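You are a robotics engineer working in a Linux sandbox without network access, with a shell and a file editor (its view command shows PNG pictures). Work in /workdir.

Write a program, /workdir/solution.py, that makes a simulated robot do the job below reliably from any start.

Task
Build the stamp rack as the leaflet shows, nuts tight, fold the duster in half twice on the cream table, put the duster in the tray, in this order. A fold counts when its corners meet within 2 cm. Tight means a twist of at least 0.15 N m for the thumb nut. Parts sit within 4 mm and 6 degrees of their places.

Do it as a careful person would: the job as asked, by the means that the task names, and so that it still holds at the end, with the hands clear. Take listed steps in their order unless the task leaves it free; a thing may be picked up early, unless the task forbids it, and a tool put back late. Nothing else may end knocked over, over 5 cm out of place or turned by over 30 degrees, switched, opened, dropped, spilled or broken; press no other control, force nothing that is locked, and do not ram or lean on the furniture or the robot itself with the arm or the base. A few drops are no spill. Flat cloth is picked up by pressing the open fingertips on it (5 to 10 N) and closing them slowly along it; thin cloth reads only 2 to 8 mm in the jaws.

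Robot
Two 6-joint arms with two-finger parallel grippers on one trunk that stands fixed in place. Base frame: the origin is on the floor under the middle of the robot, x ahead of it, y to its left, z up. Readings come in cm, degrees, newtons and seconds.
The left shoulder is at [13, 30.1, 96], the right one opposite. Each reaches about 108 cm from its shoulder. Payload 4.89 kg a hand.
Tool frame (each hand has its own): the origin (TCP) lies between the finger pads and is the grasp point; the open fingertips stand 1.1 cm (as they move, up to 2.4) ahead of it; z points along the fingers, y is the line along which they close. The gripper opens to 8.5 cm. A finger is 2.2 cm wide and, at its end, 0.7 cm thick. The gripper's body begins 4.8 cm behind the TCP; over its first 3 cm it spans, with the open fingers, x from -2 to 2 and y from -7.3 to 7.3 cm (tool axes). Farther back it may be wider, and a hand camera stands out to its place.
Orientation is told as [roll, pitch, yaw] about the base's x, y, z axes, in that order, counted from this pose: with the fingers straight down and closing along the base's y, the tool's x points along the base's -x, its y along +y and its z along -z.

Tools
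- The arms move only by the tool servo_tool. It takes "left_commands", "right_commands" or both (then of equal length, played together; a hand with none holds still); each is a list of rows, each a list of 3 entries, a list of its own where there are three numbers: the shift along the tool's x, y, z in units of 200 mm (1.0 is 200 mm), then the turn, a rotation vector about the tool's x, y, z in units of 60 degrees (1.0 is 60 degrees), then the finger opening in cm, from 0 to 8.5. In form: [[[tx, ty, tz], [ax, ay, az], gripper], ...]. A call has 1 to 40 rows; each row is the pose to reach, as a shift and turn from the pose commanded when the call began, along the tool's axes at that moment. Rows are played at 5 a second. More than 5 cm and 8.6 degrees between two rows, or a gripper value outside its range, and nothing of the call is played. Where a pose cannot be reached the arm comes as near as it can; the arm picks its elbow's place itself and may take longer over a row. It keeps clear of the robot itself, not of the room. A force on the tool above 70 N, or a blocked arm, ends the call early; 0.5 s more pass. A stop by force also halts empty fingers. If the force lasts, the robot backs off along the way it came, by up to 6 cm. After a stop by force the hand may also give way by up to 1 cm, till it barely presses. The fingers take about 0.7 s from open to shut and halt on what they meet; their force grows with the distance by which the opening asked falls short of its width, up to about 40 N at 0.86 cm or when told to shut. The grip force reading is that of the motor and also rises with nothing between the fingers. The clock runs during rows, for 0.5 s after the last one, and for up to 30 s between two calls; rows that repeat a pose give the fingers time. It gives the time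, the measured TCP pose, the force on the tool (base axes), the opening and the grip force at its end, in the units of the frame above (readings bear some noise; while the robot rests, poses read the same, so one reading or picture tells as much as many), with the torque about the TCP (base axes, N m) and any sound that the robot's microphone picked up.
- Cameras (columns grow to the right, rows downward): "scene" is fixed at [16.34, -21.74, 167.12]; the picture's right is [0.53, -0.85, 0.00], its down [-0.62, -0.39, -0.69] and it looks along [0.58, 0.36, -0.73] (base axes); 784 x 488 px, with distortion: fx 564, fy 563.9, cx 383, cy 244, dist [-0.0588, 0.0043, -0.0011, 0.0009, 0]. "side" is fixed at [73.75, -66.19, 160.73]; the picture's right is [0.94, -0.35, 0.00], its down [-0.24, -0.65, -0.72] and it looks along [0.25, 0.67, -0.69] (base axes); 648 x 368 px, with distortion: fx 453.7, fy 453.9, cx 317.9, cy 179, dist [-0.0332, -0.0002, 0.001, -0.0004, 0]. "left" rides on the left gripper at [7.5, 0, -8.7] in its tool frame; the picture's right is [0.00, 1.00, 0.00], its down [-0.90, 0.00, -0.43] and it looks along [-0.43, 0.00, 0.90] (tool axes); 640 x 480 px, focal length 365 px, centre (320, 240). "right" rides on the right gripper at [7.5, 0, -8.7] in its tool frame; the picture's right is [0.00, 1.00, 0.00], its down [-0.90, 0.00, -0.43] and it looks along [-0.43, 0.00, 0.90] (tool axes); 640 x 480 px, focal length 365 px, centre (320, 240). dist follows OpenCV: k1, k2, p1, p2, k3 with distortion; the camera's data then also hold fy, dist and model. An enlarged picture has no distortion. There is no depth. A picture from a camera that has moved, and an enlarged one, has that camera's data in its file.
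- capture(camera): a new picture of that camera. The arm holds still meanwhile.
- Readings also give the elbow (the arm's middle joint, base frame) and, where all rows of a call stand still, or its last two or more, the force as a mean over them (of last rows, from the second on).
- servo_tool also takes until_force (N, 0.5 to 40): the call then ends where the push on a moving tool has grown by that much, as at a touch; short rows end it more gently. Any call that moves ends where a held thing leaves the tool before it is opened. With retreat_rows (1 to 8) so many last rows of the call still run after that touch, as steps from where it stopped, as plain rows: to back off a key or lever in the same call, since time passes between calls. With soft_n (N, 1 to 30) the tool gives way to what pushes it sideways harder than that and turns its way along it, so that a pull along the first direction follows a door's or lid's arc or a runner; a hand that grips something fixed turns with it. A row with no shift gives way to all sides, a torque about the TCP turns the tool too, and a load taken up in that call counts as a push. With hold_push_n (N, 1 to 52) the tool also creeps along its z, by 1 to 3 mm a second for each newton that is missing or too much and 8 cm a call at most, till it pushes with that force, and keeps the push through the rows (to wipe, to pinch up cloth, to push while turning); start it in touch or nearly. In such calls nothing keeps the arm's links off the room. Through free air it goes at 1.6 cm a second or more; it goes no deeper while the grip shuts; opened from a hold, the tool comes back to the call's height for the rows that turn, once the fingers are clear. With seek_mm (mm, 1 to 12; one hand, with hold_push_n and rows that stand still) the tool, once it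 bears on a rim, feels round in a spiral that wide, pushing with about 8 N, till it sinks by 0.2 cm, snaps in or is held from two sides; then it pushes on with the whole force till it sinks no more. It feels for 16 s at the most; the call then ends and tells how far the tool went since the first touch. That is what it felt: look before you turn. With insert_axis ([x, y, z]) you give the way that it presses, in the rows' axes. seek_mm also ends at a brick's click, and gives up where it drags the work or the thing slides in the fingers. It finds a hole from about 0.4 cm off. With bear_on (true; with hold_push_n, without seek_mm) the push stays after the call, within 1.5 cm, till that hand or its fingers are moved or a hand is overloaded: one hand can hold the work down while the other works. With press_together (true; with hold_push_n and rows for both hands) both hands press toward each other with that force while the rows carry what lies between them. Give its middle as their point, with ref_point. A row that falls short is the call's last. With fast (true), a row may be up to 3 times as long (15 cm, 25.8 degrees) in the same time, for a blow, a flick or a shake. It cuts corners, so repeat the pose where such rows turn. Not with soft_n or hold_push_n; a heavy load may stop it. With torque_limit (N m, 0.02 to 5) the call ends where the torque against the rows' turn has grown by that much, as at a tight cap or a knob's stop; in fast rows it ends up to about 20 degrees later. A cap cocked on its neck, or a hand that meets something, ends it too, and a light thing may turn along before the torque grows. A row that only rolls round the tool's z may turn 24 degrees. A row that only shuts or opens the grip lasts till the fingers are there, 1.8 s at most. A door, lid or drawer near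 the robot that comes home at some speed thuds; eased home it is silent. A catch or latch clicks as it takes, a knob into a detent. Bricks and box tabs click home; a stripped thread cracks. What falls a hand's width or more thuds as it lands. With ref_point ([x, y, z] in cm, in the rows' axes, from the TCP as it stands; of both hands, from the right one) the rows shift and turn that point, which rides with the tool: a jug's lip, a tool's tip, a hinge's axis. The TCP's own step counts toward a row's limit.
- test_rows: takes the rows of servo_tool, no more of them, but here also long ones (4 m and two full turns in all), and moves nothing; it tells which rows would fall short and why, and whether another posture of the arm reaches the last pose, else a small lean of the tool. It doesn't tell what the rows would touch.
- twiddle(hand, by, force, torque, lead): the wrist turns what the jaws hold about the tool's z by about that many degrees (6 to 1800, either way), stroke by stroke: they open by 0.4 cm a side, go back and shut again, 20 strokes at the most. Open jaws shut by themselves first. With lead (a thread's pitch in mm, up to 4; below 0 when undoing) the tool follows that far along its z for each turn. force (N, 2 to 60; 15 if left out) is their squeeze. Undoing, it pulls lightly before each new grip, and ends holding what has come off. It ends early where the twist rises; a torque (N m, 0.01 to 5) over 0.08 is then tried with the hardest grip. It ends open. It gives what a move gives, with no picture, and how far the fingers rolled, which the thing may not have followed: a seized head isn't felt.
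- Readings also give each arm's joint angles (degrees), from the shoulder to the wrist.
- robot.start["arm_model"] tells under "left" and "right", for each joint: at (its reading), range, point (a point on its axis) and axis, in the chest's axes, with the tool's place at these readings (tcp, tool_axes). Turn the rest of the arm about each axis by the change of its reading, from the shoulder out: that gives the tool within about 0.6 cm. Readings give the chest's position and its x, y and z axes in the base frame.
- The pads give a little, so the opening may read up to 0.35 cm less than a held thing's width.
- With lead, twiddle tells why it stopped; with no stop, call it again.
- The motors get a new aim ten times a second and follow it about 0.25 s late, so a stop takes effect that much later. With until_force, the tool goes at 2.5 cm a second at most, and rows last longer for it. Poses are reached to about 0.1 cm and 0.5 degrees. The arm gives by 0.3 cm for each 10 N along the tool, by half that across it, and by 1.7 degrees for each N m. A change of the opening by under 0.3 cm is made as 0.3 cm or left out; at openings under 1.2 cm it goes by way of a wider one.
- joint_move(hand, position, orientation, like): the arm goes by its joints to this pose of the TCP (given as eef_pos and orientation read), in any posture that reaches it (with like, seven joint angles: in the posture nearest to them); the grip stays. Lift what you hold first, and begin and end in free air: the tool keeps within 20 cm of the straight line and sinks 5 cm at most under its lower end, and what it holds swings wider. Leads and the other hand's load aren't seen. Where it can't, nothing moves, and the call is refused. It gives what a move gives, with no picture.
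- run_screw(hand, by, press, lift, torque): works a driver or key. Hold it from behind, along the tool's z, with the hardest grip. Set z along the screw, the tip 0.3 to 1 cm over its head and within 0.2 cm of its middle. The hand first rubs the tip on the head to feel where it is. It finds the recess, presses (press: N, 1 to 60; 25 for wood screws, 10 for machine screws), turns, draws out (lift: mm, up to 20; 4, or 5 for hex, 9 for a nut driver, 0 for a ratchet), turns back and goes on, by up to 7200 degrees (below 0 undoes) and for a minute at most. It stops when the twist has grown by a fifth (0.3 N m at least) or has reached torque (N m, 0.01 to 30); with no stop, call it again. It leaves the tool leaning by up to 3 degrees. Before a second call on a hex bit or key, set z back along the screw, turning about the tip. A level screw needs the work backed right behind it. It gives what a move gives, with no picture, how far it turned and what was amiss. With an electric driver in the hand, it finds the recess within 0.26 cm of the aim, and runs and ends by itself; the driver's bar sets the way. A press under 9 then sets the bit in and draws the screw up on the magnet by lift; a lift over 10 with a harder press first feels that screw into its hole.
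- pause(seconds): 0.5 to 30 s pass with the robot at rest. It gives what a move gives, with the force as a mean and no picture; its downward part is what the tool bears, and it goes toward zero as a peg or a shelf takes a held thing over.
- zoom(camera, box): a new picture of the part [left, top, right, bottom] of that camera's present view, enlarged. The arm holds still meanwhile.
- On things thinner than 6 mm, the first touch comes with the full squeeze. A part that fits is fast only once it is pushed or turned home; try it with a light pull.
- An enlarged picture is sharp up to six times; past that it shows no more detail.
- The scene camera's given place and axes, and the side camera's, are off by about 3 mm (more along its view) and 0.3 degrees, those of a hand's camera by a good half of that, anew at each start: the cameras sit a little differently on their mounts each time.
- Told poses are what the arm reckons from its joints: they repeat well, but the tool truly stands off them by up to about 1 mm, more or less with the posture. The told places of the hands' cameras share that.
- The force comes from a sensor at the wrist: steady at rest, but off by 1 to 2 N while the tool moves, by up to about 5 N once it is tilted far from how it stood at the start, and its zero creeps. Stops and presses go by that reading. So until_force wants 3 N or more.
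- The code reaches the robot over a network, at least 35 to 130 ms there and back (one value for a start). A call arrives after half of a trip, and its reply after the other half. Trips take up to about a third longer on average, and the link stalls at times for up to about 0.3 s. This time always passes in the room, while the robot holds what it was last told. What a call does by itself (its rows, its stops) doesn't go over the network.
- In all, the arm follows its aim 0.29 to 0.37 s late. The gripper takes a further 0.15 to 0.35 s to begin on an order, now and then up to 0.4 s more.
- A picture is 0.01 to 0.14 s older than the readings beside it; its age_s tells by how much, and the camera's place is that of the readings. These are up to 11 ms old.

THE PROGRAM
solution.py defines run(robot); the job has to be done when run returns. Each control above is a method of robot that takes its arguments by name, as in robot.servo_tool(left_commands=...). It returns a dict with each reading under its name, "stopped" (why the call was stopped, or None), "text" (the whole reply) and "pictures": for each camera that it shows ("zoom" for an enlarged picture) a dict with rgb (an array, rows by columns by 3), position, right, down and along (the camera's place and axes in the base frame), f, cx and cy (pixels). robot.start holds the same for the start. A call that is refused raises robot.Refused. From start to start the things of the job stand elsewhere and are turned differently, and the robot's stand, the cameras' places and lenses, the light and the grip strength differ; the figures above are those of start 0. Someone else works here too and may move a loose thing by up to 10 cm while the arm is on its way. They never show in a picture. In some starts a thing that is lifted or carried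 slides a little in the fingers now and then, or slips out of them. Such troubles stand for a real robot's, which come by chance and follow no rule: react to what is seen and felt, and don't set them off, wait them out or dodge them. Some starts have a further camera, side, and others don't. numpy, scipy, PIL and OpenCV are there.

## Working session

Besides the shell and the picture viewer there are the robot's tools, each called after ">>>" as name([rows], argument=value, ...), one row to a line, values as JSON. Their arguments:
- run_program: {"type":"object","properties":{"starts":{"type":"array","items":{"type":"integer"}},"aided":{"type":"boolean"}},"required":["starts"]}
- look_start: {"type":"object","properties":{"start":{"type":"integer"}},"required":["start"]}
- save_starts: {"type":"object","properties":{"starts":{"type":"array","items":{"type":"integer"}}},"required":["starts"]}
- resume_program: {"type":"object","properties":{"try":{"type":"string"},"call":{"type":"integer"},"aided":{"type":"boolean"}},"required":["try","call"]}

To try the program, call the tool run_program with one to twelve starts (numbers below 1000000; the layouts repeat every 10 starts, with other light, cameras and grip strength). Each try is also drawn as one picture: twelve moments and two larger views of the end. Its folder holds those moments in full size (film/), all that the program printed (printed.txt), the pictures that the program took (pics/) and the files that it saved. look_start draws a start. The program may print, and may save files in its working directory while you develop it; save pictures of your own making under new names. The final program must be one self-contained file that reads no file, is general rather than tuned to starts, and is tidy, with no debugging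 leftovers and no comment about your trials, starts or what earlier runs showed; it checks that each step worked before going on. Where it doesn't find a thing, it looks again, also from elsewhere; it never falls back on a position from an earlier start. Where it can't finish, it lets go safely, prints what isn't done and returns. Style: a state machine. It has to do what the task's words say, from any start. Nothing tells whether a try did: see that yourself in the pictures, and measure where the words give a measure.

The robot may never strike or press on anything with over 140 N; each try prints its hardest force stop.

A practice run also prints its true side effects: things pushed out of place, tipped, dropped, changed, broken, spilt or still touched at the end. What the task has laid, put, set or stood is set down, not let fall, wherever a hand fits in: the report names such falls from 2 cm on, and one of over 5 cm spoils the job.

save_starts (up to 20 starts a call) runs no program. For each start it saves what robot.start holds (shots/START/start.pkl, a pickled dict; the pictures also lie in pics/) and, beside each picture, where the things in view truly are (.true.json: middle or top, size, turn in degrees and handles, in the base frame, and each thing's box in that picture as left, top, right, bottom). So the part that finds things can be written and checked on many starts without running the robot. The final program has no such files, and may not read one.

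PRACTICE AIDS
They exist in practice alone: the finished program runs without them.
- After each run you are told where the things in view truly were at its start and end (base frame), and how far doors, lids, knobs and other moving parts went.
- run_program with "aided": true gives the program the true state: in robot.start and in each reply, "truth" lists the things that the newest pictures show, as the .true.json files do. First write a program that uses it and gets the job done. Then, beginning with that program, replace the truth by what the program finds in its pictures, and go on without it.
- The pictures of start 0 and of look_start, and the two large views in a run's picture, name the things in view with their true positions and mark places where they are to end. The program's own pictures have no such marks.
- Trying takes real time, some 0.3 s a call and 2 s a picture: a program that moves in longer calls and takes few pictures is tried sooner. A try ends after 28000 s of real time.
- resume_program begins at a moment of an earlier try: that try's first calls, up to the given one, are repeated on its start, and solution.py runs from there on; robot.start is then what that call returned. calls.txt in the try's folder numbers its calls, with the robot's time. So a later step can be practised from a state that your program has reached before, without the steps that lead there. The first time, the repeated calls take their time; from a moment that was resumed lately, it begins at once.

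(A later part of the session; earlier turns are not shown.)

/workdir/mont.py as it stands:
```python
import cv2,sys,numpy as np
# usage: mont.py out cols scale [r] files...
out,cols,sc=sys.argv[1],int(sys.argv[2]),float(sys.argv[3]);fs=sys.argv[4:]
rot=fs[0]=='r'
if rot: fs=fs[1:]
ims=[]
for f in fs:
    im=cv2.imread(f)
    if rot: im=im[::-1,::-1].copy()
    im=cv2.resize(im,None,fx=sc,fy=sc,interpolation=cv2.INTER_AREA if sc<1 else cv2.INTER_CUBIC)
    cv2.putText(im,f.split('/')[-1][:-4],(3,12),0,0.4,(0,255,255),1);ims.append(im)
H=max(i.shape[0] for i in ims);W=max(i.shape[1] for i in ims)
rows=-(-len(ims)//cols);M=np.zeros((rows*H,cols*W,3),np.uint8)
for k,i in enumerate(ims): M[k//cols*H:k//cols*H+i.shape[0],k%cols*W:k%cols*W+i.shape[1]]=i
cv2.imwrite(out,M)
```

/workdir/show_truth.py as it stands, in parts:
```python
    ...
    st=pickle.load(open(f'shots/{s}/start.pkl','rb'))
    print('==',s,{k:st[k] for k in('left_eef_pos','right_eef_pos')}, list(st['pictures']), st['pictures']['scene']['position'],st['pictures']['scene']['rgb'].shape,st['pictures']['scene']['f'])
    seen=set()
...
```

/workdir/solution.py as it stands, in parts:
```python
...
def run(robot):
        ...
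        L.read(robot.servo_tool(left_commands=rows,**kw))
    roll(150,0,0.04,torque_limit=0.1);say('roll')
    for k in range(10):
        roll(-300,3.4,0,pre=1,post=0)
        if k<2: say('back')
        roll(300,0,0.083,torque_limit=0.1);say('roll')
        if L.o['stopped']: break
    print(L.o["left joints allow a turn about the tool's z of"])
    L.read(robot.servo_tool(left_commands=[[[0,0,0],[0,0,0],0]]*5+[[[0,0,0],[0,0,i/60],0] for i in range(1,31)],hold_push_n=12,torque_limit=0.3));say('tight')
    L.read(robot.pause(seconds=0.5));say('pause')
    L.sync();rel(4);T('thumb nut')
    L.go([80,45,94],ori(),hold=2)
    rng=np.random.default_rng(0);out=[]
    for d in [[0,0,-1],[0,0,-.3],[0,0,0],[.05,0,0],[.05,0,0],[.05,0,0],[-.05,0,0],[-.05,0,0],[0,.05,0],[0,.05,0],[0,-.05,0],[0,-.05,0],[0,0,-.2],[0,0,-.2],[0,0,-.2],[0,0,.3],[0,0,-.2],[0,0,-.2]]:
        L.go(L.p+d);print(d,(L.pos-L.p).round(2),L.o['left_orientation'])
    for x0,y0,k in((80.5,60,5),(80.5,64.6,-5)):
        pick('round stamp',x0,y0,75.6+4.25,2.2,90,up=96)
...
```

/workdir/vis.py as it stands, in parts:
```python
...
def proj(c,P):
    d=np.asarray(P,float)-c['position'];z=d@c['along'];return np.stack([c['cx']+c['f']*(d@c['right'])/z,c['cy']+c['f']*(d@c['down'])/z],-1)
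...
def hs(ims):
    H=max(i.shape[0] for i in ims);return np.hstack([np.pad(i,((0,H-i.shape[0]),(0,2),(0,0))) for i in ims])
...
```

```bash
cd /workdir
mkdir -p src; cat > src/00_head.py <<'E'
"""Build the stamp rack, fold the duster twice and put it in the tray.

Lengths are in cm, angles in degrees, forces in N. A pose is a 4 x 4 matrix in the base frame.
The job is a state machine (see Job): each state looks, acts, checks, and names the next state.
"""
import itertools
import math
from collections import namedtuple
from functools import cached_property, lru_cache

import cv2
import numpy as np
from scipy.spatial import ConvexHull
from scipy.spatial.transform import Rotation

TABLE = 74.0
X, Y, Z = np.eye(3)
DOWN = np.diag([-1.0, 1.0, -1.0])
WIDE = 8.5


class Setback(Exception):
    """A step did not work; the state may be tried again."""


class Slipped(Setback):
    """The fingers no longer hold what they should."""
E
cat > src/10_geom.py <<'E'
# ---------------------------------------------------------------- geometry

def norm(v):
    return np.linalg.norm(v, axis=-1)


def unit(v):
    v = np.asarray(v, float)
    return v / np.maximum(norm(v), 1e-9)[..., None]


def wrap(angle, period=360.0):
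    return (angle + period / 2) % period - period / 2


def bearing(v):
    return math.degrees(math.atan2(v[1], v[0]))


def heading(angle):
    return np.array([math.cos(math.radians(angle)), math.sin(math.radians(angle)), 0.0])


def angle_between(a, b):
    return math.degrees(math.acos(min(1.0, max(-1.0, unit(a) @ unit(b)))))


def cross(a, b):
    return np.array([a[1] * b[2] - a[2] * b[1], a[2] * b[0] - a[0] * b[2], a[0] * b[1] - a[1] * b[0]])


def turn(vector):
    """The rotation matrix of a rotation vector in degrees."""
    return cv2.Rodrigues(np.radians(np.asarray(vector, float)))[0]


def turn_vector(rotation):
    return Rotation.from_matrix(rotation).as_rotvec(degrees=True)


def swing(a, b):
    """The shortest rotation vector that takes direction a to direction b."""
    axis = cross(a, b)
    if norm(axis) < 1e-6:
        axis = cross(a, X if abs(a[0]) < 0.9 else Y)
    return unit(axis) * angle_between(a, b)


def pose(position, rotation=None):
    result = np.eye(4)
    result[:3, 3] = position
    if rotation is not None:
        result[:3, :3] = rotation
    return result


def level(position, yaw=0.0):
    return pose(position, turn(Z * yaw))


def inverse(frame):
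    return pose(-frame[:3, :3].T @ frame[:3, 3], frame[:3, :3].T)


def apply(frame, points):
    return np.asarray(points, float) @ frame[:3, :3].T + frame[:3, 3]


def shifted(frame, by):
    return pose(frame[:3, 3] + by, frame[:3, :3])


def at_height(point, z):
    return np.array([point[0], point[1], z], float)


def hand_pose(position, yaw=0.0, lean=0.0, toward=0.0):
    """Fingers down and turned by yaw, then leant so that they point toward a bearing."""
    return pose(position, turn(heading(toward - 90) * lean) @ turn(Z * yaw) @ DOWN)


def lean_and_yaw(frame):
    """Split a tool's orientation into its lean (a rotation vector) and its yaw."""
    lean = swing(-Z, frame[:3, 2])
    return lean, bearing(-(turn(-lean) @ frame[:3, 0]))


def box_corners(low, high):
    return np.array(list(itertools.product(*zip(low, high))), float)


def rectangle(depth, width, middle=(0.0, 0.0)):
    return np.array([(-1, -1), (1, -1), (1, 1), (-1, 1)]) * (depth / 2, width / 2) + middle


def circle(radius, middle=(0.0, 0.0), count=16):
    angles = np.arange(count) * 2 * np.pi / count
    return np.c_[np.cos(angles), np.sin(angles)] * radius + middle


def stations(length, pitch):
    """Evenly spread fractions along a length, about one for each pitch."""
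    count = max(1, round(length / pitch))
    return (np.arange(count) + 0.5) / count


def segment_distance(points, a, b):
    share = np.clip((points - a) @ (b - a) / max((b - a) @ (b - a), 1e-9), 0, 1)
    return norm(points - a - share[..., None] * (b - a))
E
cat > src/15_shapes.py <<'E'
# ---------------------------------------------------------------- the kit

class Shape:
    """A rigid body: convex solids for sight lines and clearance, edge samples for fitting.

    The origin is in the middle of its foot; x points away from the rack's front.
    """

    def __init__(self):
        self.solids, self.samples, self.cloud = [], [], []

    def solid(self, vertices, pitch=0.45):
        hull = ConvexHull(vertices)
        self.solids.append(np.unique(hull.equations.round(5), axis=0))
        for a, b, c in vertices[hull.simplices]:
            count = int(max(norm(a - b), norm(b - c), norm(a - c)) / pitch) + 1
            i, j = np.triu_indices(count + 1)
            self.cloud.append(a + np.outer(i / count, b - a) + np.outer(1 - j / count, c - a))
        return self

    def block(self, outline, low, high):
        return self.solid(np.array([(x, y, z) for x, y in outline for z in (low, high)]))

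    def edge(self, a, b, normals, colour, pitch, sharp=True):
        for share in stations(norm(b - a), pitch):
            self.samples.append((a + share * (b - a), unit(b - a), *normals, sharp, colour))

    def walls(self, outline, low, high, colour, pitch):
        """The edges of an upright prism over an anticlockwise outline."""
        ring = np.c_[outline, np.zeros(len(outline))]
        for a, b, c in zip(ring, np.roll(ring, -1, 0), np.roll(ring, -2, 0)):
            out, following = unit(cross(b - a, Z)), unit(cross(c - b, Z))
            self.edge(a + high * Z, b + high * Z, (out, Z), colour, pitch)
            self.edge(a + low * Z, b + low * Z, (out, -Z), colour, pitch)
            if cross(out, following)[2] > 0.5:
                self.edge(b + low * Z, b + high * Z, (out, following), colour, pitch)
        return self

    def box(self, depth, width, height, colour, pitch):
        outline = rectangle(depth, width)
        return self.block(outline, 0, height).walls(outline, 0, height, colour, pitch)

    def hole(self, outline, z, face, colour, pitch):
        """The rim of a hole in a flat face."""
        ring = np.c_[outline, np.full(len(outline), z)]
        for a, b in zip(ring, np.roll(ring, -1, 0)):
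            self.edge(a, b, (face, face), colour, pitch)
        return self

    def turned(self, profile, colour, count=32):
        """A body of revolution; the profile lists (radius, height) from below."""
        spokes = np.c_[circle(1.0, count=2 * count), np.zeros(2 * count)]
        slopes = [(0.0, -1.0)]
        slopes += [unit([z1 - z0, r0 - r1]) for (r0, z0), (r1, z1) in zip(profile, profile[1:])]
        slopes += [(0.0, 1.0)]
        for (radius, z), below, above in zip(profile, slopes, slopes[1:]):
            bend = below[0] * above[1] - below[1] * above[0]
            for out in spokes[::2 if radius > 0.7 else 4] if bend > 0 else ():
                normals = [s[0] * out + s[1] * Z for s in (below, above)]
                self.samples.append((radius * out + z * Z, cross(Z, out), *normals, bend > 0.6, colour))
        for (r0, z0), (r1, z1), slope in zip(profile, profile[1:], slopes[1:]):
            self.solid(np.r_[spokes[::4] * r0 + z0 * Z, spokes[::4] * r1 + z1 * Z])
            for k in range(0, 2 * count, 2):
                normals = [slope[0] * spokes[k + side] + slope[1] * Z for side in (-1, 1)]
                self.edge(spokes[k] * r0 + z0 * Z, spokes[k] * r1 + z1 * Z, normals, colour, 0.22, False)
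        return self

    def finish(self):
        columns = (np.array(column) for column in zip(*self.samples))
        self.points, self.tangents, self.first, self.second, self.sharp, self.colours = columns
        cloud = np.concatenate(self.cloud)
        self.middle = (cloud.min(0) + cloud.max(0)) / 2
        cloud = cloud[np.argsort(-norm(cloud - self.middle))]
        self.radius = norm(cloud[0] - self.middle)
        self.hull = cloud[ConvexHull(cloud).vertices]
        self.cloud = cloud[np.unique(np.floor(cloud / 0.45 + 0.5), axis=0, return_index=True)[1]]
        return self

    def depth(self, points):
        """How far inside the body each point is (below zero: outside)."""
        return -np.min([(points @ s[:, :3].T + s[:, 3]).max(1) for s in self.solids], axis=0)

    def hides(self, points, eye, grow):
        """Whether the body, grown by a margin, lies between each point and the eye."""
        hidden = np.zeros(len(points), bool)
        for planes in self.solids:
            start = points @ planes[:, :3].T + planes[:, 3] - grow
            rate = (eye - points) @ planes[:, :3].T
            rate[np.abs(rate) < 1e-9] = 1e-9
            enter = np.where(rate < 0, -start / rate, 0).max(1)
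            leave = np.where(rate > 0, -start / rate, 1).min(1)
            hidden |= np.maximum(enter, 0) < np.minimum(leave, 1)
        return hidden


BOARD_TOP = 1.6
BASE_TOP, RECESS_FLOOR, SOCKET_FLOOR, SOCKET_Y = 2.2, 1.6, 0.6, 8.8
POST_TOP, STUD_TOP = 9.8, 11.2
BAR_THICK, BAR_FRONT, BAR_BACK = 0.6, -2.2, 1.8
COLLAR_UNDER, COLLAR_TOP, PEG_TOP = 4.7, 5.0, 5.8
SLOT_Y = {"red": 5.0, "blue": 0.0, "green": -5.0}
STUD_PROFILE = [(0.29, POST_TOP), (0.29, STUD_TOP - 0.12), (0.21, STUD_TOP)]


def bar_shape():
    shape = Shape().block([(0.66, -10.2), (0.66, 10.2), (BAR_BACK, -10.2), (BAR_BACK, 10.2)], 0, BAR_THICK)
    flank = [(BAR_FRONT, 0.96), (BAR_FRONT + 0.6, 0.66), (0.66, 0.66)]
    outline = [(BAR_FRONT, -10.2), (BAR_BACK, -10.2), (BAR_BACK, 10.2), (BAR_FRONT, 10.2)]
    tooth = [(BAR_FRONT, 10.2), (0.66, 10.2)]
    for slot in SLOT_Y.values():
        left, right = ([(x, slot + side * y) for x, y in flank] for side in (1, -1))
        shape.block(tooth + left, 0, BAR_THICK)
        outline += left + right[::-1]
        tooth = right
    shape.block(tooth + [(BAR_FRONT, -10.2), (0.66, -10.2)], 0, BAR_THICK)
    for side in (1, -1):
        shape.hole(circle(0.375, (0, side * SOCKET_Y)), BAR_THICK, Z, "beech", 1.0)
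    return shape.walls(outline, 0, BAR_THICK, "beech", 0.5)


def base_shape():
    shape = Shape().box(7.0, 21.0, BASE_TOP, "walnut", 0.7)
    for side in (1, -1):
        shape.hole(rectangle(1.7, 1.7, (0, side * SOCKET_Y)), BASE_TOP, Z, "walnut", 0.3)
    return shape.hole(rectangle(4.76, 7.36), BASE_TOP, Z, "walnut", 0.7)


def stamp_shape(colour):
    shape = Shape().turned([(1.45, 0.0), (1.45, 0.3)], "walnut")
    shape.turned([(1.6, 0.3), (1.6, 1.72), (1.52, 1.8)], colour)
    shape.turned([(0.55, 1.8), (0.55, COLLAR_UNDER)], "beech")
    shape.turned([(0.92, COLLAR_UNDER), (1.1, 4.88), (1.1, COLLAR_TOP)], "beech")
    return shape.turned([(0.3, COLLAR_TOP), (0.3, PEG_TOP - 0.1), (0.22, PEG_TOP)], "beech")


@lru_cache(maxsize=None)
def shape_of(kind, colour):
    knob = [(0.9, 0.0), (0.8, 0.5), (1.3, 1.2), (1.3, 1.7), (0.8, 2.1), (0.4, 2.2)]
    nut = [(1.13, 0.0), (1.23, 0.1), (1.23, 1.2), (1.03, 1.4)]
    makers = {
        "board": lambda: Shape().box(20.0, 24.0, BOARD_TOP, colour, 1.0),
        "base": base_shape,
        "pad": lambda: Shape().box(4.6, 7.2, 1.65, colour, 0.35),
        "post": lambda: Shape().box(1.6, 1.6, POST_TOP, colour, 0.3).turned(STUD_PROFILE, "brass"),
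        "bar": bar_shape,
        "nut": lambda: Shape().turned(nut, colour).hole(circle(0.36), 0.0, -Z, colour, 1.0),
        "stamp": lambda: stamp_shape(colour),
        "knob": lambda: Shape().turned(knob, colour).hole(circle(0.36), 0.0, -Z, colour, 1.0),
    }
    return makers[kind]().finish()


class Part:
    """One piece of the kit and what is known about it."""

    def __init__(self, kind, colour):
        self.kind, self.colour = kind, colour
        self.name = f"{colour} stamp" if kind == "stamp" else kind
        self.shape = shape_of(kind, colour)
        self.round = kind in ("nut", "stamp", "knob")
        self.pose = None
        self.fitted = False

    @property
    def middle(self):
        return apply(self.pose, self.shape.middle)

    @property
    def tilt(self):
        return angle_between(self.pose[:3, 2], Z)

    @property
    def yaw(self):
        return bearing(self.pose[:3, 0])

    @property
    def cloud(self):
        return apply(self.pose, self.shape.cloud)
E
cat > src/20_arm.py <<'E'
# ---------------------------------------------------------------- the arms

CAMERA = np.array([7.5, 0.0, -8.7])
Posture = namedtuple("Posture", "pan roll spare joints")


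def fingertip(opening):
    """How far the fingertips stand ahead of the TCP."""
    return math.sqrt(5.715 ** 2 - (opening / 2 - 0.6) ** 2) - 3.285


@lru_cache(maxsize=256)
def hand_boxes(opening):
    """The hand as boxes (low and high corner, tool frame); the first four are the fingers."""
    tip, gap, outer = fingertip(opening), opening / 2, 6.3 + 0.12 * opening
    paired = [(1.1, gap, gap + 0.7, tip - 3.8, tip),
              (0.8, gap + 0.7, gap + 1.35, tip - 3.8, tip - 0.65),
              (1.9, max(gap - 0.3, 0), gap + 3.0, tip - 5.4, tip - 3.8),
              (2.0, min(gap, 2.5), (gap + 3.6 + outer) / 2, tip - 6.9, tip - 5.4),
              (2.0, min(gap, 2.5), outer, -9.6, tip - 6.9)]
    boxes = []
    for half, near, far, back, front in paired:
        boxes += [((-half, near, back), (half, far, front)), ((-half, -far, back), (half, -near, front))]
    boxes += [((-1.6, -4.3, -9.6), (1.6, 4.3, -4.8)), ((-3.6, -3.8, -20), (3.6, 3.8, -9.6)),
              ((-5.4, -1.6, -12.5), (-3, 1.6, -8)), ((3, -1.5, -13), (10, 1.5, -7.9))]
    return np.array(boxes)


class Arm:
    """One arm: its readings, the pose it was last told to take, and what it can reach."""

    def __init__(self, side, start):
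        self.side = side
        model = start["arm_model"][side]
        point, axis = np.array(model["point"]), np.array(model["axis"])
        across = axis[1]
        self.shoulder = point[0] + start["chest position"]
        self.upper = norm(cross(point[3] - point[1], across))
        self.fore = norm(cross(point[4] - point[3], across))
        self.offset = (point[5] - point[0]) @ across
        self.knuckle = abs((point[6] - point[5]) @ axis[5])
        self.length = abs((np.array(model["tcp"]) - point[5]) @ axis[6])
        self.camera_shift = np.zeros(3)
        self.white = None
        self.read(start)
        self.aim = self.pose
        self.grip = min(self.opening, WIDE)

    def read(self, reply):
        rotation = Rotation.from_euler("xyz", reply[f"{self.side}_orientation"], degrees=True)
        self.pose = pose(reply[f"{self.side}_eef_pos"], rotation.as_matrix() @ DOWN)
        self.force = np.array(reply[f"{self.side}_wrist_force"], float)
        self.torque = np.array(reply[f"{self.side}_torque"], float)
        self.opening = float(reply[f"{self.side}_opening"])

    @property
    def position(self):
        return self.pose[:3, 3]

    def posture(self, frame):
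        """The arm's posture for a tool pose; spare is below zero if a limit is passed."""
        along = frame[:3, 2]
        wrist = frame[:3, 3] - self.length * along - self.shoulder
        radius = max(math.hypot(wrist[0], wrist[1]), abs(self.offset) + 1)
        pan = bearing(wrist) - math.degrees(math.asin(self.offset / radius))
        out, across = heading(pan), heading(pan + 90)
        link = cross(along, across)
        squareness = math.sqrt(link @ link)
        link /= max(squareness, 1e-6)
        knuckle = wrist - self.knuckle * link
        end = knuckle - self.offset * across
        span = math.sqrt(end @ end)
        roll = math.degrees(math.atan2(cross(link, frame[:3, 0]) @ along, -link @ frame[:3, 0]))
        spare = min(self.upper + self.fore - 0.5 - span, span - 24,
                    (168 - abs(roll)) / 3, (squareness - 0.5) * 30)
        raised = math.acos(min(1.0, (self.upper ** 2 + span ** 2 - self.fore ** 2) / (2 * self.upper * span)))
        rise = math.atan2(end[2], end @ out) + raised
        elbow = self.upper * (math.cos(rise) * out + math.sin(rise) * Z)
        joints = np.array([wrist + 8 * along, wrist - 2 * along, wrist, knuckle - 2 * link, knuckle, end, elbow])
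        return Posture(pan, roll, spare, joints + self.shoulder)

    def reaches(self, frame, spare=0.0):
        return self.posture(frame).spare >= spare

    def outward(self, point):
        return bearing(np.asarray(point)[:2] - self.shoulder[:2])

    def drawn_in(self, frame):
        """The pose, moved toward the shoulder as far as the arm's length demands."""
        inward = -heading(self.outward(frame[:3, 3]))
        for distance in np.arange(0, 25, 0.25):
            if self.reaches(shifted(frame, inward * distance)):
                return shifted(frame, inward * distance)
        return frame

    def between(self, start, goal):
        """The way between two poses as a function of its share, and the angle turned on it.

        The hand turns the way round that keeps the last joint inside its range.
        """
        (lean0, yaw0), (lean1, yaw1) = lean_and_yaw(start), lean_and_yaw(goal)
        first, last = self.posture(start), self.posture(goal)
        expected = last.roll + last.pan - first.roll - first.pan
        spin = expected + wrap(yaw1 - yaw0 - expected)

        def way(share):
            rotation = turn(lean0 + share * (lean1 - lean0)) @ turn(Z * (yaw0 + share * spin)) @ DOWN
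            return pose(start[:3, 3] + share * (goal[:3, 3] - start[:3, 3]), rotation)

        probes = [way(share)[:3, :3] for share in np.linspace(0, 1, 5)]
        return way, 4 * max(norm(turn_vector(a.T @ b)) for a, b in zip(probes, probes[1:]))

    def line(self, goals, step=4.0, start=None):
        """Poses through the goals, near enough to each other to be rows."""
        poses, start = [], self.aim if start is None else start
        for goal in goals:
            way, angle = self.between(start, goal)
            count = max(1, math.ceil(norm(goal[:3, 3] - start[:3, 3]) / step), math.ceil(angle / 7.8))
            poses += [way((k + 1) / count) for k in range(count)]
            start = goal
        return poses

    def row(self, frame, grip):
        change = inverse(self.aim) @ frame
        return [(change[:3, 3] / 20).tolist(), (turn_vector(change[:3, :3]) / 60).tolist(), float(grip)]


class Rig:
    """The robot's controls, in terms of poses in the base frame."""

    def __init__(self, robot):
        self.robot = robot
        self.left, self.right = Arm("left", robot.start), Arm("right", robot.start)
        self.reply = robot.start

    def servo(self, commands, **options):
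        rows = {f"{arm.side}_commands": rows for arm, rows in commands.items()}
        try:
            self.reply = self.robot.servo_tool(**rows, **options)
        except self.robot.Refused as refusal:
            raise Setback(f"a move was refused: {refusal}") from refusal
        self.left.read(self.reply)
        self.right.read(self.reply)
        return self.reply["stopped"]

    def play(self, tracks, **options):
        """Play equally long lists of (pose, opening). Returns why the call stopped early, or None."""
        tracks = {arm: list(track) for arm, track in tracks.items()}
        while any(tracks.values()):
            count = 40
            for arm, track in tracks.items():
                turned = [np.trace(arm.aim[:3, :3].T @ frame[:3, :3]) < -0.9 for frame, _ in track[:count]]
                count = max(1, turned.index(True)) if any(turned) else len(turned)
            commands = {arm: [arm.row(*entry) for entry in track[:count]] for arm, track in tracks.items()}
            stopped = self.servo(commands, **options)
            if not stopped and "out of reach" in self.reply["text"]:
                stopped = "out of reach"
            for arm, track in tracks.items():
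                arm.aim, arm.grip = track[count - 1]
                del track[:count]
                astray = norm(arm.position - arm.aim[:3, 3]) > 0.8 + 0.07 * norm(arm.force)
                if astray and not stopped and "hold_push_n" not in options:
                    stopped = "fell short"
            for arm in tracks:
                if stopped or "hold_push_n" in options:
                    arm.aim = arm.pose
                elif norm(arm.force) < 5:
                    arm.aim = arm.between(arm.aim, arm.pose)[0](0.35)
            if stopped:
                return stopped
        return None

    def glide(self, arm, goals, step=4.0, grip=None, rest=0, **options):
        """Move one hand through the goals. Returns why it stopped early, or None."""
        poses = arm.line(goals, step)
        grip = arm.grip if grip is None else grip
        return self.play({arm: [(frame, grip) for frame in poses + poses[-1:] * rest]}, **options)

    def move(self, arm, goals, **options):
        """Move one hand through free air; anything that stops it is a setback."""
        stopped = self.glide(arm, goals, **options)
        if stopped:
            raise Setback(f"the {arm.side} hand stopped on its way ({stopped})")

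    def set_grip(self, arm, opening):
        self.play({arm: [(arm.aim, opening)]})

    def settle(self, arm, goal, point=(0.0, 0.0, 0.0), tolerance=0.04, tries=5):
        """Nudge the hand until a point that rides with it is over its place in the goal pose."""
        for _ in range(tries):
            error = apply(goal, point) - apply(arm.pose, point)
            if norm(error[:2]) <= tolerance and abs(error[2]) <= 0.15:
                return
            self.move(arm, [shifted(arm.aim, 0.8 * error)])

    def roll(self, arm, angle, grip, sink=0.0, step=23.0, lead_in=0, end_grip=None, **options):
        """Turn the hand about its own axis, sinking as it goes."""
        count = max(1, math.ceil(abs(angle) / step))
        shares = [0.0] * lead_in + [(k + 1) / count for k in range(count)]
        rows = [[[0.0, 0.0, share * sink / 20], [0.0, 0.0, share * angle / 60], grip] for share in shares]
        if end_grip is not None:
            rows.append(rows[-1][:2] + [end_grip])
        stopped = self.servo({arm: rows}, **options)
        arm.grip = rows[-1][2]
        arm.aim = arm.pose if stopped or "hold_push_n" in options else arm.aim @ level(Z * sink, angle)
        return stopped

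    def look(self, arm, box=None):
        """A picture from the hand's camera, enlarged if a box is given."""
        try:
            if box is None:
                picture = self.robot.capture(camera=arm.side)["pictures"][arm.side]
            else:
                picture = self.robot.zoom(camera=arm.side, box=[int(v) for v in box])["pictures"]["zoom"]
        except self.robot.Refused as refusal:
            raise Setback(f"a picture was refused: {refusal}") from refusal
        return View(picture, arm.pose, arm.opening, arm.camera_shift, arm.white)

    def look_at(self, arm, points, margin=1.0):
        """An enlarged picture that just holds the points."""
        local = apply(inverse(arm.pose), points) - CAMERA - arm.camera_shift
        depth = np.maximum(local @ (-0.43, 0.0, 0.903), 1.0)
        pixels = np.c_[local[:, 1], local @ (-0.903, 0.0, -0.43)] * 365 / depth[:, None] + (320, 240)
        border = margin * 365 / depth.min()
        low, high = np.maximum(pixels.min(0) - border, 0), np.minimum(pixels.max(0) + border, (640, 480))
        size = np.array([4, 3]) * math.ceil(np.clip(max((high - low) / (4, 3)), 32, 160))
        if size[0] > 560:
            return self.look(arm)
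        corner = np.clip(np.round((low + high - size) / 2), 0, (640, 480) - size)
        return self.look(arm, [*corner, *(corner + size)])
E
cat > build.py <<'E'
import glob,sys
parts=[open(f).read().rstrip('\n') for f in sorted(glob.glob('/workdir/src/*.py'))]
core='\n\n\n'.join(parts)+'\n'
open('/workdir/core.py','w').write(core)
open('/workdir/solution.py','w').write(core+''.join('\n\n'+open(f).read() for f in sys.argv[1:]))
compile(open('/workdir/solution.py').read(),'solution.py','exec')
E
python3 build.py; cat > tmp/stats.py <<'E'
import sys;sys.path.insert(0,'/workdir')
from core import *
import pickle,time
from vis import proj
st=pickle.load(open('shots/0/start.pkl','rb'))
for s in('left','right'):
    a=Arm(s,st);print(a.upper,a.fore,a.offset,a.knuckle,a.length,a.posture(a.pose)[:3],a.posture(a.pose).joints[-1],st[s+'_elbow'])
a=Arm('left',st);print(a.posture(hand_pose([90,43,100],0,30,0))[:3],a.posture(hand_pose([90.76,48,79.95],90))[:3],a.posture(hand_pose([91.72,43.24,95.25],0,7.3,180))[:3])
t=time.time()
for k,c in(('board','oak'),('base','walnut'),('pad','purple'),('post','walnut'),('bar','beech'),('nut','brass'),('stamp','red'),('knob','black')):
    s=shape_of(k,c);print(k,len(s.points),len(s.cloud),len(s.solids),end='; ')
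print(time.time()-t)
pts={'stamp rack base':[(x,y,1.1) for x in(-2.9,2.9) for y in(-7,-5,0,5,7)],'small ink pad':[(x,y,.85) for x in(-1.9,1.9) for y in(-3,0,3)],'slotted bar':[(x,y,.3) for x in(-1,1.3) for y in(-7.2,-2.5,2.5,7.2)],'thumb nut':[(0,0,.7),(.5,0,.7),(-1.1,0,.3)],'stamp knob':[(-.8,0,.5),(0,.8,.5),(0,-.8,.5),(.7,0,.8)],'rack post':[(-.8,0,z) for z in(-3,-1,1,3)]}
from collections import defaultdict
S=defaultdict(list)
for s in range(1,10):
    log=pickle.load(open(f'runs/003_start{s}/log.pkl','rb'));ws=[]
    for o in log[1:]:
        c=o['pictures']['left'];im=cv2.blur(c['rgb'],(3,3)).astype(float)
        v=im[:290].reshape(-1,3);sat=1-v.min(1)/(v.max(1)+1);v=v[sat<.3];v=v[v.sum(1)>np.percentile(v.sum(1),60)];w=np.median(v,0);ws.append(w)
        def add(n,P):
            for u,vv in proj(c,P):
                if 2<u<637 and 2<vv<285: S[n].append(im[int(vv),int(u)]/w)
        for t in o['truth']:
            if t['name'] in pts and t['tilt']==0: add(t['name'],apply(level(t['centre'],t['yaw']+90 if t['name'] not in('thumb nut','stamp knob') else 0),pts[t['name']]))
            if t['name']=='slotted bar':
                b=np.array(t['centre']);b[2]=75.6;add('board',b+[(x,y,0) for x in(4,9) for y in(-4,4)]+0);add('red',b+[(11.8,0,1.8)]);add('green',b+[(11.8,4.6,1.8)]);add('collar',b+[(12.3,0,5),(12.3,4.6,5)]);add('glove',b+[(x,y,1) for x in(17,20,23) for y in(30,33)])
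            if t['name']=='duster': add('duster',np.array(t['centre'])+[(x,y,1) for x in(-3,0,3) for y in(0,3,5)])
    print(s,np.array(ws).round().tolist())
for n,v in S.items():
    h=cv2.cvtColor(np.array(v,np.float32)[None],cv2.COLOR_RGB2HSV)[0];h[:,0]=(h[:,0]+60)%360-60
    print(n,len(v),*[np.percentile(h[:,k],[2,15,50,85,98]).round(2 if k else 0) for k in range(3)])
E
python3 tmp/stats.py; grep -h "out of" runs/*/printed.txt | head -2
```

```text
42.503274074041215 39.19493966106423 -13.393400999999997 9.998861000000002 24.19995 (30.250030254188804, -30.250030254188804, 14.999999999999996) [  6.44584544  42.26000969 138.50014028] [6.8, 41.7, 138.48]
42.497319598840164 39.19604157968868 13.399690000000001 9.995417999999997 24.212236 (27.881471993256834, -27.881471993256827, 15.0) [ 20.53699489 -34.30907513 135.1860642 ] [20.21, -33.71, 135.21]
(11.531437636750349, -10.020157916158396, 14.849765423472638) (13.117952372954008, 76.88204762704599, np.float64(6.839178680182471)) (9.474545345719822, -9.399124695843618, np.float64(-0.4351272615785007))
board 184 5538 1; base 256 2094 1; pad 156 530 1; post 444 401 3; bar 302 872 5; nut 368 122 3; stamp 1200 303 8; knob 576 157 5; 0.1147909164428711
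1 [[200.0, 185.0, 165.0], [184.0, 170.0, 153.0], [183.0, 170.0, 152.0]]
2 [[183.0, 181.0, 180.0], [190.0, 189.0, 187.0], [166.0, 164.0, 162.0]]
3 [[186.0, 191.0, 186.0], [177.0, 181.0, 178.0], [171.0, 176.0, 172.0]]
4 [[169.0, 172.0, 167.0], [153.0, 156.0, 153.0], [157.0, 162.0, 157.0]]
5 [[195.0, 192.0, 183.0], [182.0, 180.0, 172.0], [200.0, 198.0, 189.0]]
6 [[179.0, 177.0, 169.0], [168.0, 166.0, 160.0], [170.0, 169.0, 162.0]]
7 [[164.0, 170.0, 168.0], [146.0, 151.0, 150.0], [160.0, 166.0, 165.0]]
8 [[222.0, 220.0, 207.0], [187.0, 186.0, 177.0], [201.0, 201.0, 190.0]]
9 [[176.0, 176.0, 171.0], [149.0, 149.0, 145.0], [159.0, 160.0, 155.0]]
stamp rack base 138 [-3.  4.  9. 13. 16.] [0.11 0.14 0.19 0.24 0.28] [0.49 0.55 0.6  0.65 0.68]
small ink pad 102 [239. 262. 265. 266. 267.] [0.16 0.45 0.62 0.67 0.69] [0.54 0.82 0.91 1.04 1.36]
rack post 198 [18. 24. 26. 29. 30.] [0.11 0.28 0.52 0.62 0.69] [0.2  0.24 0.29 0.37 0.59]
board 108 [24. 28. 30. 32. 33.] [0.27 0.29 0.38 0.43 0.46] [0.61 0.65 0.74 0.79 0.82]
red 27 [-6. -4. -2.  0.  1.] [0.47 0.48 0.57 0.66 0.67] [0.55 0.6  0.67 0.71 0.75]
green 27 [147. 149. 151. 151. 152.] [0.46 0.48 0.53 0.67 0.69] [0.41 0.42 0.48 0.53 0.55]
collar 54 [25. 28. 30. 31. 38.] [0.28 0.29 0.31 0.37 0.38] [0.75 0.8  0.89 0.95 1.  ]
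thumb nut 108 [25. 42. 45. 47. 65.] [0.04 0.41 0.7  0.73 0.81] [0.38 0.49 0.68 1.19 1.52]
stamp knob 228 [ 26. 213. 226. 240. 268.] [0.04 0.08 0.1  0.14 0.18] [0.16 0.19 0.23 0.35 0.63]
glove 54 [37. 40. 42. 42. 43.] [0.56 0.65 0.71 0.73 0.79] [0.33 0.38 0.71 0.78 0.82]
slotted bar 72 [29. 30. 31. 33. 34.] [0.28 0.29 0.34 0.39 0.41] [0.84 0.87 0.92 1.01 1.04]
duster 34 [-2.  1.  4.  5.  5.] [0.44 0.54 0.66 0.71 0.75] [0.43 0.7  0.79 0.84 0.92]
left hand out of
left hand out of
```

```bash
cd /workdir; python3 - <<'E'
s=open('src/15_shapes.py').read()
s=s.replace("""            if cross(out, following)[2] > 0.5:
                self.edge(b + low * Z, b + high * Z, (out, following), colour, pitch)
""","""            bend = cross(out, following)[2]
            if bend > 0:
                self.edge(b + low * Z, b + high * Z, (out, following), colour, pitch, bend > 0.5)
""")
open('src/15_shapes.py','w').write(s)
E
cat > src/30_vision.py <<'E'
# ---------------------------------------------------------------- pictures

# Hue, saturation and brightness relative to the table's white, each as
# (zero below, full from, full to, zero above).
ANY = (-999, -998, 998, 999)
COLOURS = {
    "table": (ANY, (-2, -1, 0.10, 0.16), (0.55, 0.68, 8, 9)),
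    "walnut": ((-28, -10, 24, 30), (0.06, 0.12, 0.62, 0.8), (0.04, 0.1, 0.7, 0.85)),
    "oak": ((19, 24, 35, 39), (0.17, 0.25, 0.6, 0.72), (0.18, 0.3, 0.95, 1.15)),
    "beech": ((19, 24, 36, 40), (0.15, 0.23, 0.58, 0.7), (0.25, 0.42, 8, 9)),
    "brass": ((34, 39, 60, 68), (0.3, 0.48, 8, 9), (0.12, 0.22, 8, 9)),
    "black": (ANY, (-2, -1, 0.26, 0.42), (-2, -1, 0.36, 0.52)),
    "purple": ((244, 254, 280, 295), (0.1, 0.25, 8, 9), (0.15, 0.3, 8, 9)),
    "blue": ((205, 215, 238, 248), (0.28, 0.42, 8, 9), (0.15, 0.26, 8, 9)),
    "green": ((120, 135, 165, 180), (0.25, 0.38, 8, 9), (0.1, 0.18, 8, 9)),
    "red": ((-25, -14, 7, 12), (0.3, 0.42, 8, 9), (0.18, 0.3, 8, 9)),
}


def table_white(rgb, guess=None):
    """The table's colour in a picture; the guess where too little of it shows."""
    pixels = rgb[::4, ::4].reshape(-1, 3).astype(float) + 1
    relative = pixels if guess is None else pixels / guess
    plain = 1 - relative.min(1) / relative.max(1) < (0.3 if guess is None else 0.09)
    pixels = pixels[plain & (pixels.mean(1) > 105)]
    if len(pixels) < 1500:
        return np.full(3, 180.0) if guess is None else guess
    return np.median(pixels[pixels.sum(1) >= np.percentile(pixels.sum(1), 60)], axis=0)


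def pick_pixels(image, pixels):
    """The image's values at sub-pixel places of any array shape; zero outside."""
    flat = np.clip(pixels, -9, 9999).astype(np.float32).reshape(-1, 2)
    padded = np.pad(flat, ((0, -len(flat) % 512 + 512), (0, 0))).reshape(-1, 512, 2)
    values = cv2.remap(image, padded, None, cv2.INTER_LINEAR).reshape(-1, *image.shape[2:])
    return values[:len(flat)].reshape(pixels.shape[:-1] + image.shape[2:])


class View:
    """A picture of a hand's camera, with the geometry to measure in it."""

    def __init__(self, picture, tool, opening, camera_shift, white):
        self.rgb = np.ascontiguousarray(picture["rgb"])
        self.tool, self.opening = tool, opening
        self.eye = np.asarray(picture["position"], float) + tool[:3, :3] @ camera_shift
        self.axes = np.array([picture["right"], picture["down"], picture["along"]], float)
        self.focal = float(picture["f"])
        self.centre = np.array([picture["cx"], picture["cy"]]) - 0.5
        self.white = table_white(self.rgb, white)
        self.maps = {}

    @cached_property
    def image(self):
        return cv2.GaussianBlur((self.rgb / self.white).astype(np.float32), (0, 0), 0.8)

    @cached_property
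    def clear(self):
        """One where the picture shows the room, zero where the hand is in the way."""
        mask = np.ones(self.rgb.shape[:2], np.uint8)
        for k, (low, high) in enumerate(hand_boxes(round(self.opening, 2))[:11]):
            margin = 0.06 if k < 4 else 0.1
            corners = self.project(apply(self.tool, box_corners(low - margin, high + margin)))
            cv2.fillConvexPoly(mask, cv2.convexHull(corners.round().astype(np.int32)), 0)
        return cv2.erode(mask, np.ones((5, 5), np.uint8), borderValue=0)

    def project(self, points):
        local = (np.asarray(points, float) - self.eye) @ self.axes.T
        return local[..., :2] * self.focal / np.maximum(local[..., 2:], 0.5) + self.centre

    def scale(self, points):
        """Pixels to the cm at the points."""
        return self.focal / np.maximum((points - self.eye) @ self.axes[2], 0.5)

    def onto(self, pixels, z):
        """Where the rays through the pixels meet a level plane."""
        rays = (np.asarray(pixels, float) - self.centre) / self.focal @ self.axes[:2] + self.axes[2]
        return self.eye + rays * (z - self.eye[2]) / np.minimum(rays[..., 2:], -0.02)

    def shows(self, points):
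        return pick_pixels(self.clear, self.project(points)) > 0

    def likeness(self, colour):
        """For each pixel, from 0 to 1, how well it has the named colour."""
        if colour not in self.maps:
            hsv = cv2.cvtColor(self.image, cv2.COLOR_RGB2HSV)
            hsv[..., 0] = (hsv[..., 0] + 50) % 360 - 50
            result = np.ones(hsv.shape[:2], np.float32)
            for channel, (a, b, c, d) in zip(cv2.split(hsv), COLOURS[colour]):
                result *= np.clip(np.minimum((channel - a) / (b - a), (d - channel) / (d - c)), 0, 1)
            self.maps[colour] = result
        return self.maps[colour]

    def colour_at(self, colour, points):
        return pick_pixels(self.likeness(colour), self.project(points))


def hidden_by(parts, points, eye, grow=-0.12):
    """Which points are behind any of the parts, seen from the eye."""
    hidden = np.zeros(len(points), bool)
    if len(points):
        middle = points.mean(0)
        spread = norm(points - middle).max()
        for part in parts:
            if segment_distance(part.middle, middle, eye) < part.shape.radius + spread + max(grow, 0):
                back = inverse(part.pose)
                hidden |= part.shape.hides(apply(back, points), apply(back, eye), grow)
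    return hidden


Edges = namedtuple("Edges", "points pixels normals outline colours")
Fit = namedtuple("Fit", "pose score seen")


def visible_edges(shape, frame, view, others, creases):
    """The edge samples of a shape that the view should show, with their outward picture normals."""
    eye = apply(inverse(frame), view.eye)
    sight = eye - shape.points
    first, second = (shape.first * sight).sum(1) > 0, (shape.second * sight).sum(1) > 0
    outline = first != second
    index = np.flatnonzero(outline | (first & second & shape.sharp & creases))
    index = index[view.shows(apply(frame, shape.points[index]))]
    outward = unit(shape.first + shape.second)
    index = index[~shape.hides(shape.points[index] + 0.02 * outward[index], eye, -0.02)]
    index = index[~hidden_by(others, apply(frame, shape.points[index]), view.eye)]
    points = apply(frame, shape.points[index])
    pixels = view.project(points)
    along = unit(view.project(points + 0.01 * shape.tangents[index] @ frame[:3, :3].T) - pixels)
    normals = along[:, ::-1] * (1, -1)
    away = view.project(points + 0.01 * outward[index] @ frame[:3, :3].T) - pixels
    normals *= np.where((normals * away).sum(1) < 0, -1, 1)[:, None]
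    return Edges(points, pixels, normals, outline[index], shape.colours[index])


def match_edges(view, edges, span):
    """Search across each expected edge for the real one: its offset in pixels and its quality."""
    reach = np.maximum(span * view.scale(edges.points), 2.5)
    steps = np.linspace(-1, 1, 21)
    width = np.maximum(reach / 8, 1.0)[:, None, None]
    normals = edges.normals[:, None]
    line = edges.pixels[:, None] + normals * (reach[:, None] * steps)[..., None]
    sideways = normals[..., ::-1] * (1, -1) * width
    inner, outer = (np.sqrt(0.02 + sum(pick_pixels(view.image, line + side * width * normals + k * sideways)
                                       for k in (-1, 0, 1)) / 3) for side in (-1, 1))
    change = outer - inner
    contrast = norm(change + 1.5 * (change - change.mean(-1, keepdims=True)))
    contrast *= pick_pixels(view.clear, line) > 0
    fitting = np.full(contrast.shape, 0.7)
    for colour in set(edges.colours[edges.outline]):
        rows = edges.outline & (edges.colours == colour)
        inside, outside = (pick_pixels(view.likeness(colour), (line + side * width * normals)[rows])
                           for side in (-2, 2))
        fitting[rows] = 0.15 + inside * (0.85 - 0.3 * outside)
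    peak = np.zeros(contrast.shape, bool)
    peak[:, 1:-1] = (contrast[:, 1:-1] >= contrast[:, :-2]) & (contrast[:, 1:-1] >= contrast[:, 2:])
    quality = peak * fitting * np.tanh(np.maximum(contrast - 0.025, 0) / 0.08)
    rows = np.arange(len(reach))
    best = np.clip((quality * np.exp(-1.2 * steps ** 2)).argmax(1), 1, len(steps) - 2)
    before, at, after = (contrast[rows, best + k] for k in (-1, 0, 1))
    fraction = np.clip(0.5 * (after - before) / np.maximum(2 * at - before - after, 1e-6), -0.5, 0.5)
    return (steps[best] + 0.1 * fraction) * reach, quality[rows, best], reach


def freedom(shifts=(), turns=()):
    """The ways a fit may move a body: vectors as long as the move that is to be expected."""
    return np.array([[*v, 0, 0, 0] for v in shifts] + [[0, 0, 0, *np.radians(v)] for v in turns]).T


SLIDING = freedom([X, Y], [10 * Z])
FREE = freedom([X, Y, 0.5 * Z], [10 * X, 10 * Y, 10 * Z])
COARSE = (1.2, 0.8, 0.5, 0.3, 0.15)
FINE = (0.4, 0.25, 0.15, 0.08)


def fit_shape(shape, frame, views, ways, spans, others=(), pivot=None):
    """Move a shape, in the given ways, until its edges lie on those in the views."""
    moved = np.zeros(ways.shape[1])
    for span in spans:
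        centre = apply(frame, shape.middle if pivot is None else pivot)
        gathered = []
        for view in views:
            edges = visible_edges(shape, frame, view, others, span < 0.35)
            if len(edges.points) > 3:
                offset, quality, reach = match_edges(view, edges, span)
                scale = view.scale(edges.points)
                slant = ((edges.pixels - view.centre) * edges.normals).sum(1) / view.focal
                push = np.c_[edges.normals, -slant] @ view.axes
                rates = np.c_[push, np.cross(edges.points - centre, push)] @ ways
                gathered.append((rates, offset / scale, quality, reach / scale))
        if not gathered:
            break
        rates, offset, quality, reach = (np.concatenate(column) for column in zip(*gathered))
        step = np.zeros_like(moved)
        for softness in (1.0, 0.5, 0.3, 0.25):
            weight = quality / (1 + ((offset - rates @ step) / (softness * reach)) ** 2) ** 2 / reach ** 2
            step = np.linalg.solve((rates.T * weight) @ rates + np.eye(len(moved)),
                                   (rates.T * weight) @ offset - moved)
        moved += step
        twist = ways @ step
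        rotation = turn(np.degrees(twist[3:]))
        frame = pose(centre + twist[:3] - rotation @ centre, rotation) @ frame
    return Fit(frame, *agreement(shape, frame, views, others))


def agreement(shape, frame, views, others=()):
    """How well, from 0 to 1, the views show the shape's outline at this pose, and at how many samples."""
    marks = []
    for view in views:
        edges = visible_edges(shape, frame, view, others, False)
        if len(edges.points) > 3:
            offset, quality, reach = match_edges(view, edges, 0.2)
            marks.append(quality * np.exp(-2 * (offset / reach) ** 2))
    marks = np.concatenate(marks) if marks else np.zeros(0)
    return marks.sum() / (len(marks) + 4), len(marks)


def finger_shape(opening):
    """The two finger pads, in axes that are the tool's z, x and y."""
    tip, corner = fingertip(opening), 0.4
    arc = circle(corner, count=24)
    outline = np.r_[[(tip - 3.4, -1.1)], arc[[*range(18, 24), 0]] + (tip - corner, corner - 1.1),
                    arc[:7] + (tip - corner, 1.1 - corner), [(tip - 3.4, 1.1)]]
    shape, gap = Shape(), opening / 2
    for low in (gap, -gap - 0.66):
        shape.block(outline, low, low + 0.66).walls(outline, low, low + 0.66, "black", 0.06)
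    shape.samples = [s for s in shape.samples
                     if s[0][0] > tip - (2.6 if s[0][1] < 0 else 0.9)]
    return shape.finish()


def camera_offset(views):
    """How far the camera sits from its told place (tool axes), from views of the open fingers."""
    tool = views[0].tool
    for view in views:
        view.clear = np.ones(view.rgb.shape[:2], np.uint8)
    frame = tool @ pose((0, 0, 0), np.c_[Z, X, Y])
    fit = fit_shape(finger_shape(views[0].opening), frame, views, freedom([X, Y, Z]),
                    (0.6, 0.4, 0.25, 0.15, 0.08, 0.04))
    return tool[:3, :3].T @ (frame[:3, 3] - fit.pose[:3, 3]), fit.score
E
python3 build.py; cat > dev.py <<'E'
import sys;sys.path.insert(0,'/workdir')
from core import *
import pickle,time,glob
from vis import hs,vs
np.set_printoptions(suppress=True,precision=2,linewidth=170)
def draw(view,items,others=(),sc=1,crop=None,flip=True,gain=1):
    im=np.clip(view.rgb[...,::-1]*float(gain),0,255).astype(np.uint8);x0=y0=0
    if crop is not None:
        P,size,out=crop;c=view.project(P);h=size*view.scale(np.array(P))/2;sc=out/(2*h);x0,y0=c-h
    else: out=None
    M=np.array([[sc,0,-x0*sc],[0,sc,-y0*sc]],float);im=cv2.warpAffine(im,M,(out,out) if out else (int(640*sc),int(480*sc)),flags=cv2.INTER_CUBIC)
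    for shape,fr in items:
        e=visible_edges(shape,fr,view,[o for o in others if o.pose is not fr],True)
        for p,o in zip(e.pixels,e.outline): cv2.circle(im,tuple(((p-(x0,y0))*sc).round().astype(int).tolist()),0 if sc<=1 else 1,(0,255,0) if o else(0,255,255),-1)
    return np.ascontiguousarray(im[::-1,::-1]) if flip else im
E
cat > tmp/t1.py <<'E'
from dev import *
log=pickle.load(open('tmp/meas.pkl','rb'))
def V(k,sh=np.zeros(3)):
    c=log[k];return View(c,pose(c['pos'],c['rot']),8.53,sh,np.array([183,181,180.]))
for ks in(['fl','fr'],['fing'],['base'],['stamp'],['nut'],['bar']): print(ks,camera_offset([V(k) for k in ks]))
sh,_=camera_offset([V('fl'),V('fr')])
ims=[]
v=V('fr',sh);v.clear=np.ones((480,640),np.uint8);ims.append(draw(v,[(finger_shape(8.53),v.tool@pose((0,0,0),np.c_[Z,X,Y]))],sc=1.01,gain=1.5))
for k,kind,col,fr in(('base_z','base','walnut',level([94.9,41.7,74],-1)),('bar_z','bar','beech',level([67.7,55,76.6])),('bar','bar','beech',level([67.7,55,76.6])),('bar','board','oak',level([74.5,55,74])),('knob_z','knob','black',level([60.2,53.9,74])),('stamps_z','stamp','green',level([80.5,59.6,75.6])),('post_z','post','walnut',level([81.5,46,74.4])),('stamp','knob','black',level([74,55,75.6])),('nut','knob','black',level([74,55,75.6]))):
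    v=V(k,sh);t=time.time();f=fit_shape(shape_of(kind,col),fr,[v],SLIDING,FINE);f2=fit_shape(shape_of(kind,col),f.pose,[v],freedom([X,Y,Z]),FINE);print(k,kind,f.pose[:3,3]-fr[:3,3],round(bearing(f.pose[:3,0]),2),round(f.score,2),f.seen,f2.pose[:3,3]-fr[:3,3],round(f2.score,2),round(time.time()-t,2))
    if k in('knob_z','stamps_z'): ims.append(draw(v,[(shape_of(kind,col),f.pose)],crop=(apply(f.pose,shape_of(kind,col).middle),3.4 if kind=='knob' else 7,480)))
cv2.imwrite('tmp/a.png',hs(ims))
for s in range(1,10):
    lg=pickle.load(open(f'runs/003_start{s}/log.pkl','rb'));out=[]
    def W(o,sh=np.zeros(3)): return View(o['pictures']['left'],pose(o['left_eef_pos'],Rotation.from_euler('xyz',o['left_orientation'],degrees=True).as_matrix()@DOWN),o['left_opening'],sh,None)
    r=[camera_offset([W(o)])[0] for o in lg];sh=np.median(r,0)
    b=[t for t in lg[3]['truth'] if t['name']=='slotted bar'][0]['centre'];fr=level([b[0]+.2,b[1],76.6])
    f=fit_shape(shape_of('bar','beech'),fr,[W(lg[3],sh)],freedom([X,Y,Z],[10*Z]),FINE)
    kf=level([b[0]+6.5,b[1],75.6])
    print(s,sh,np.std(r,0),'bar',f.pose[:3,3]-fr[:3,3],round(bearing(f.pose[:3,0]),2),round(f.score,2),[fit_shape(shape_of('knob','black'),kf,[W(lg[k],sh)],SLIDING,FINE).pose[:2,3]-kf[:2,3] for k in(1,2,3)])
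E
PYTHONPATH=. python3 tmp/t1.py
```

```text
Traceback (most recent call last):
  File "/workdir/tmp/t1.py", line 1, in <module>
    from dev import *
  File "/workdir/dev.py", line 2, in <module>
    from core import *
  File "/workdir/core.py", line 11, in <module>
    import cv2
ModuleNotFoundError: No module named 'cv2'
```

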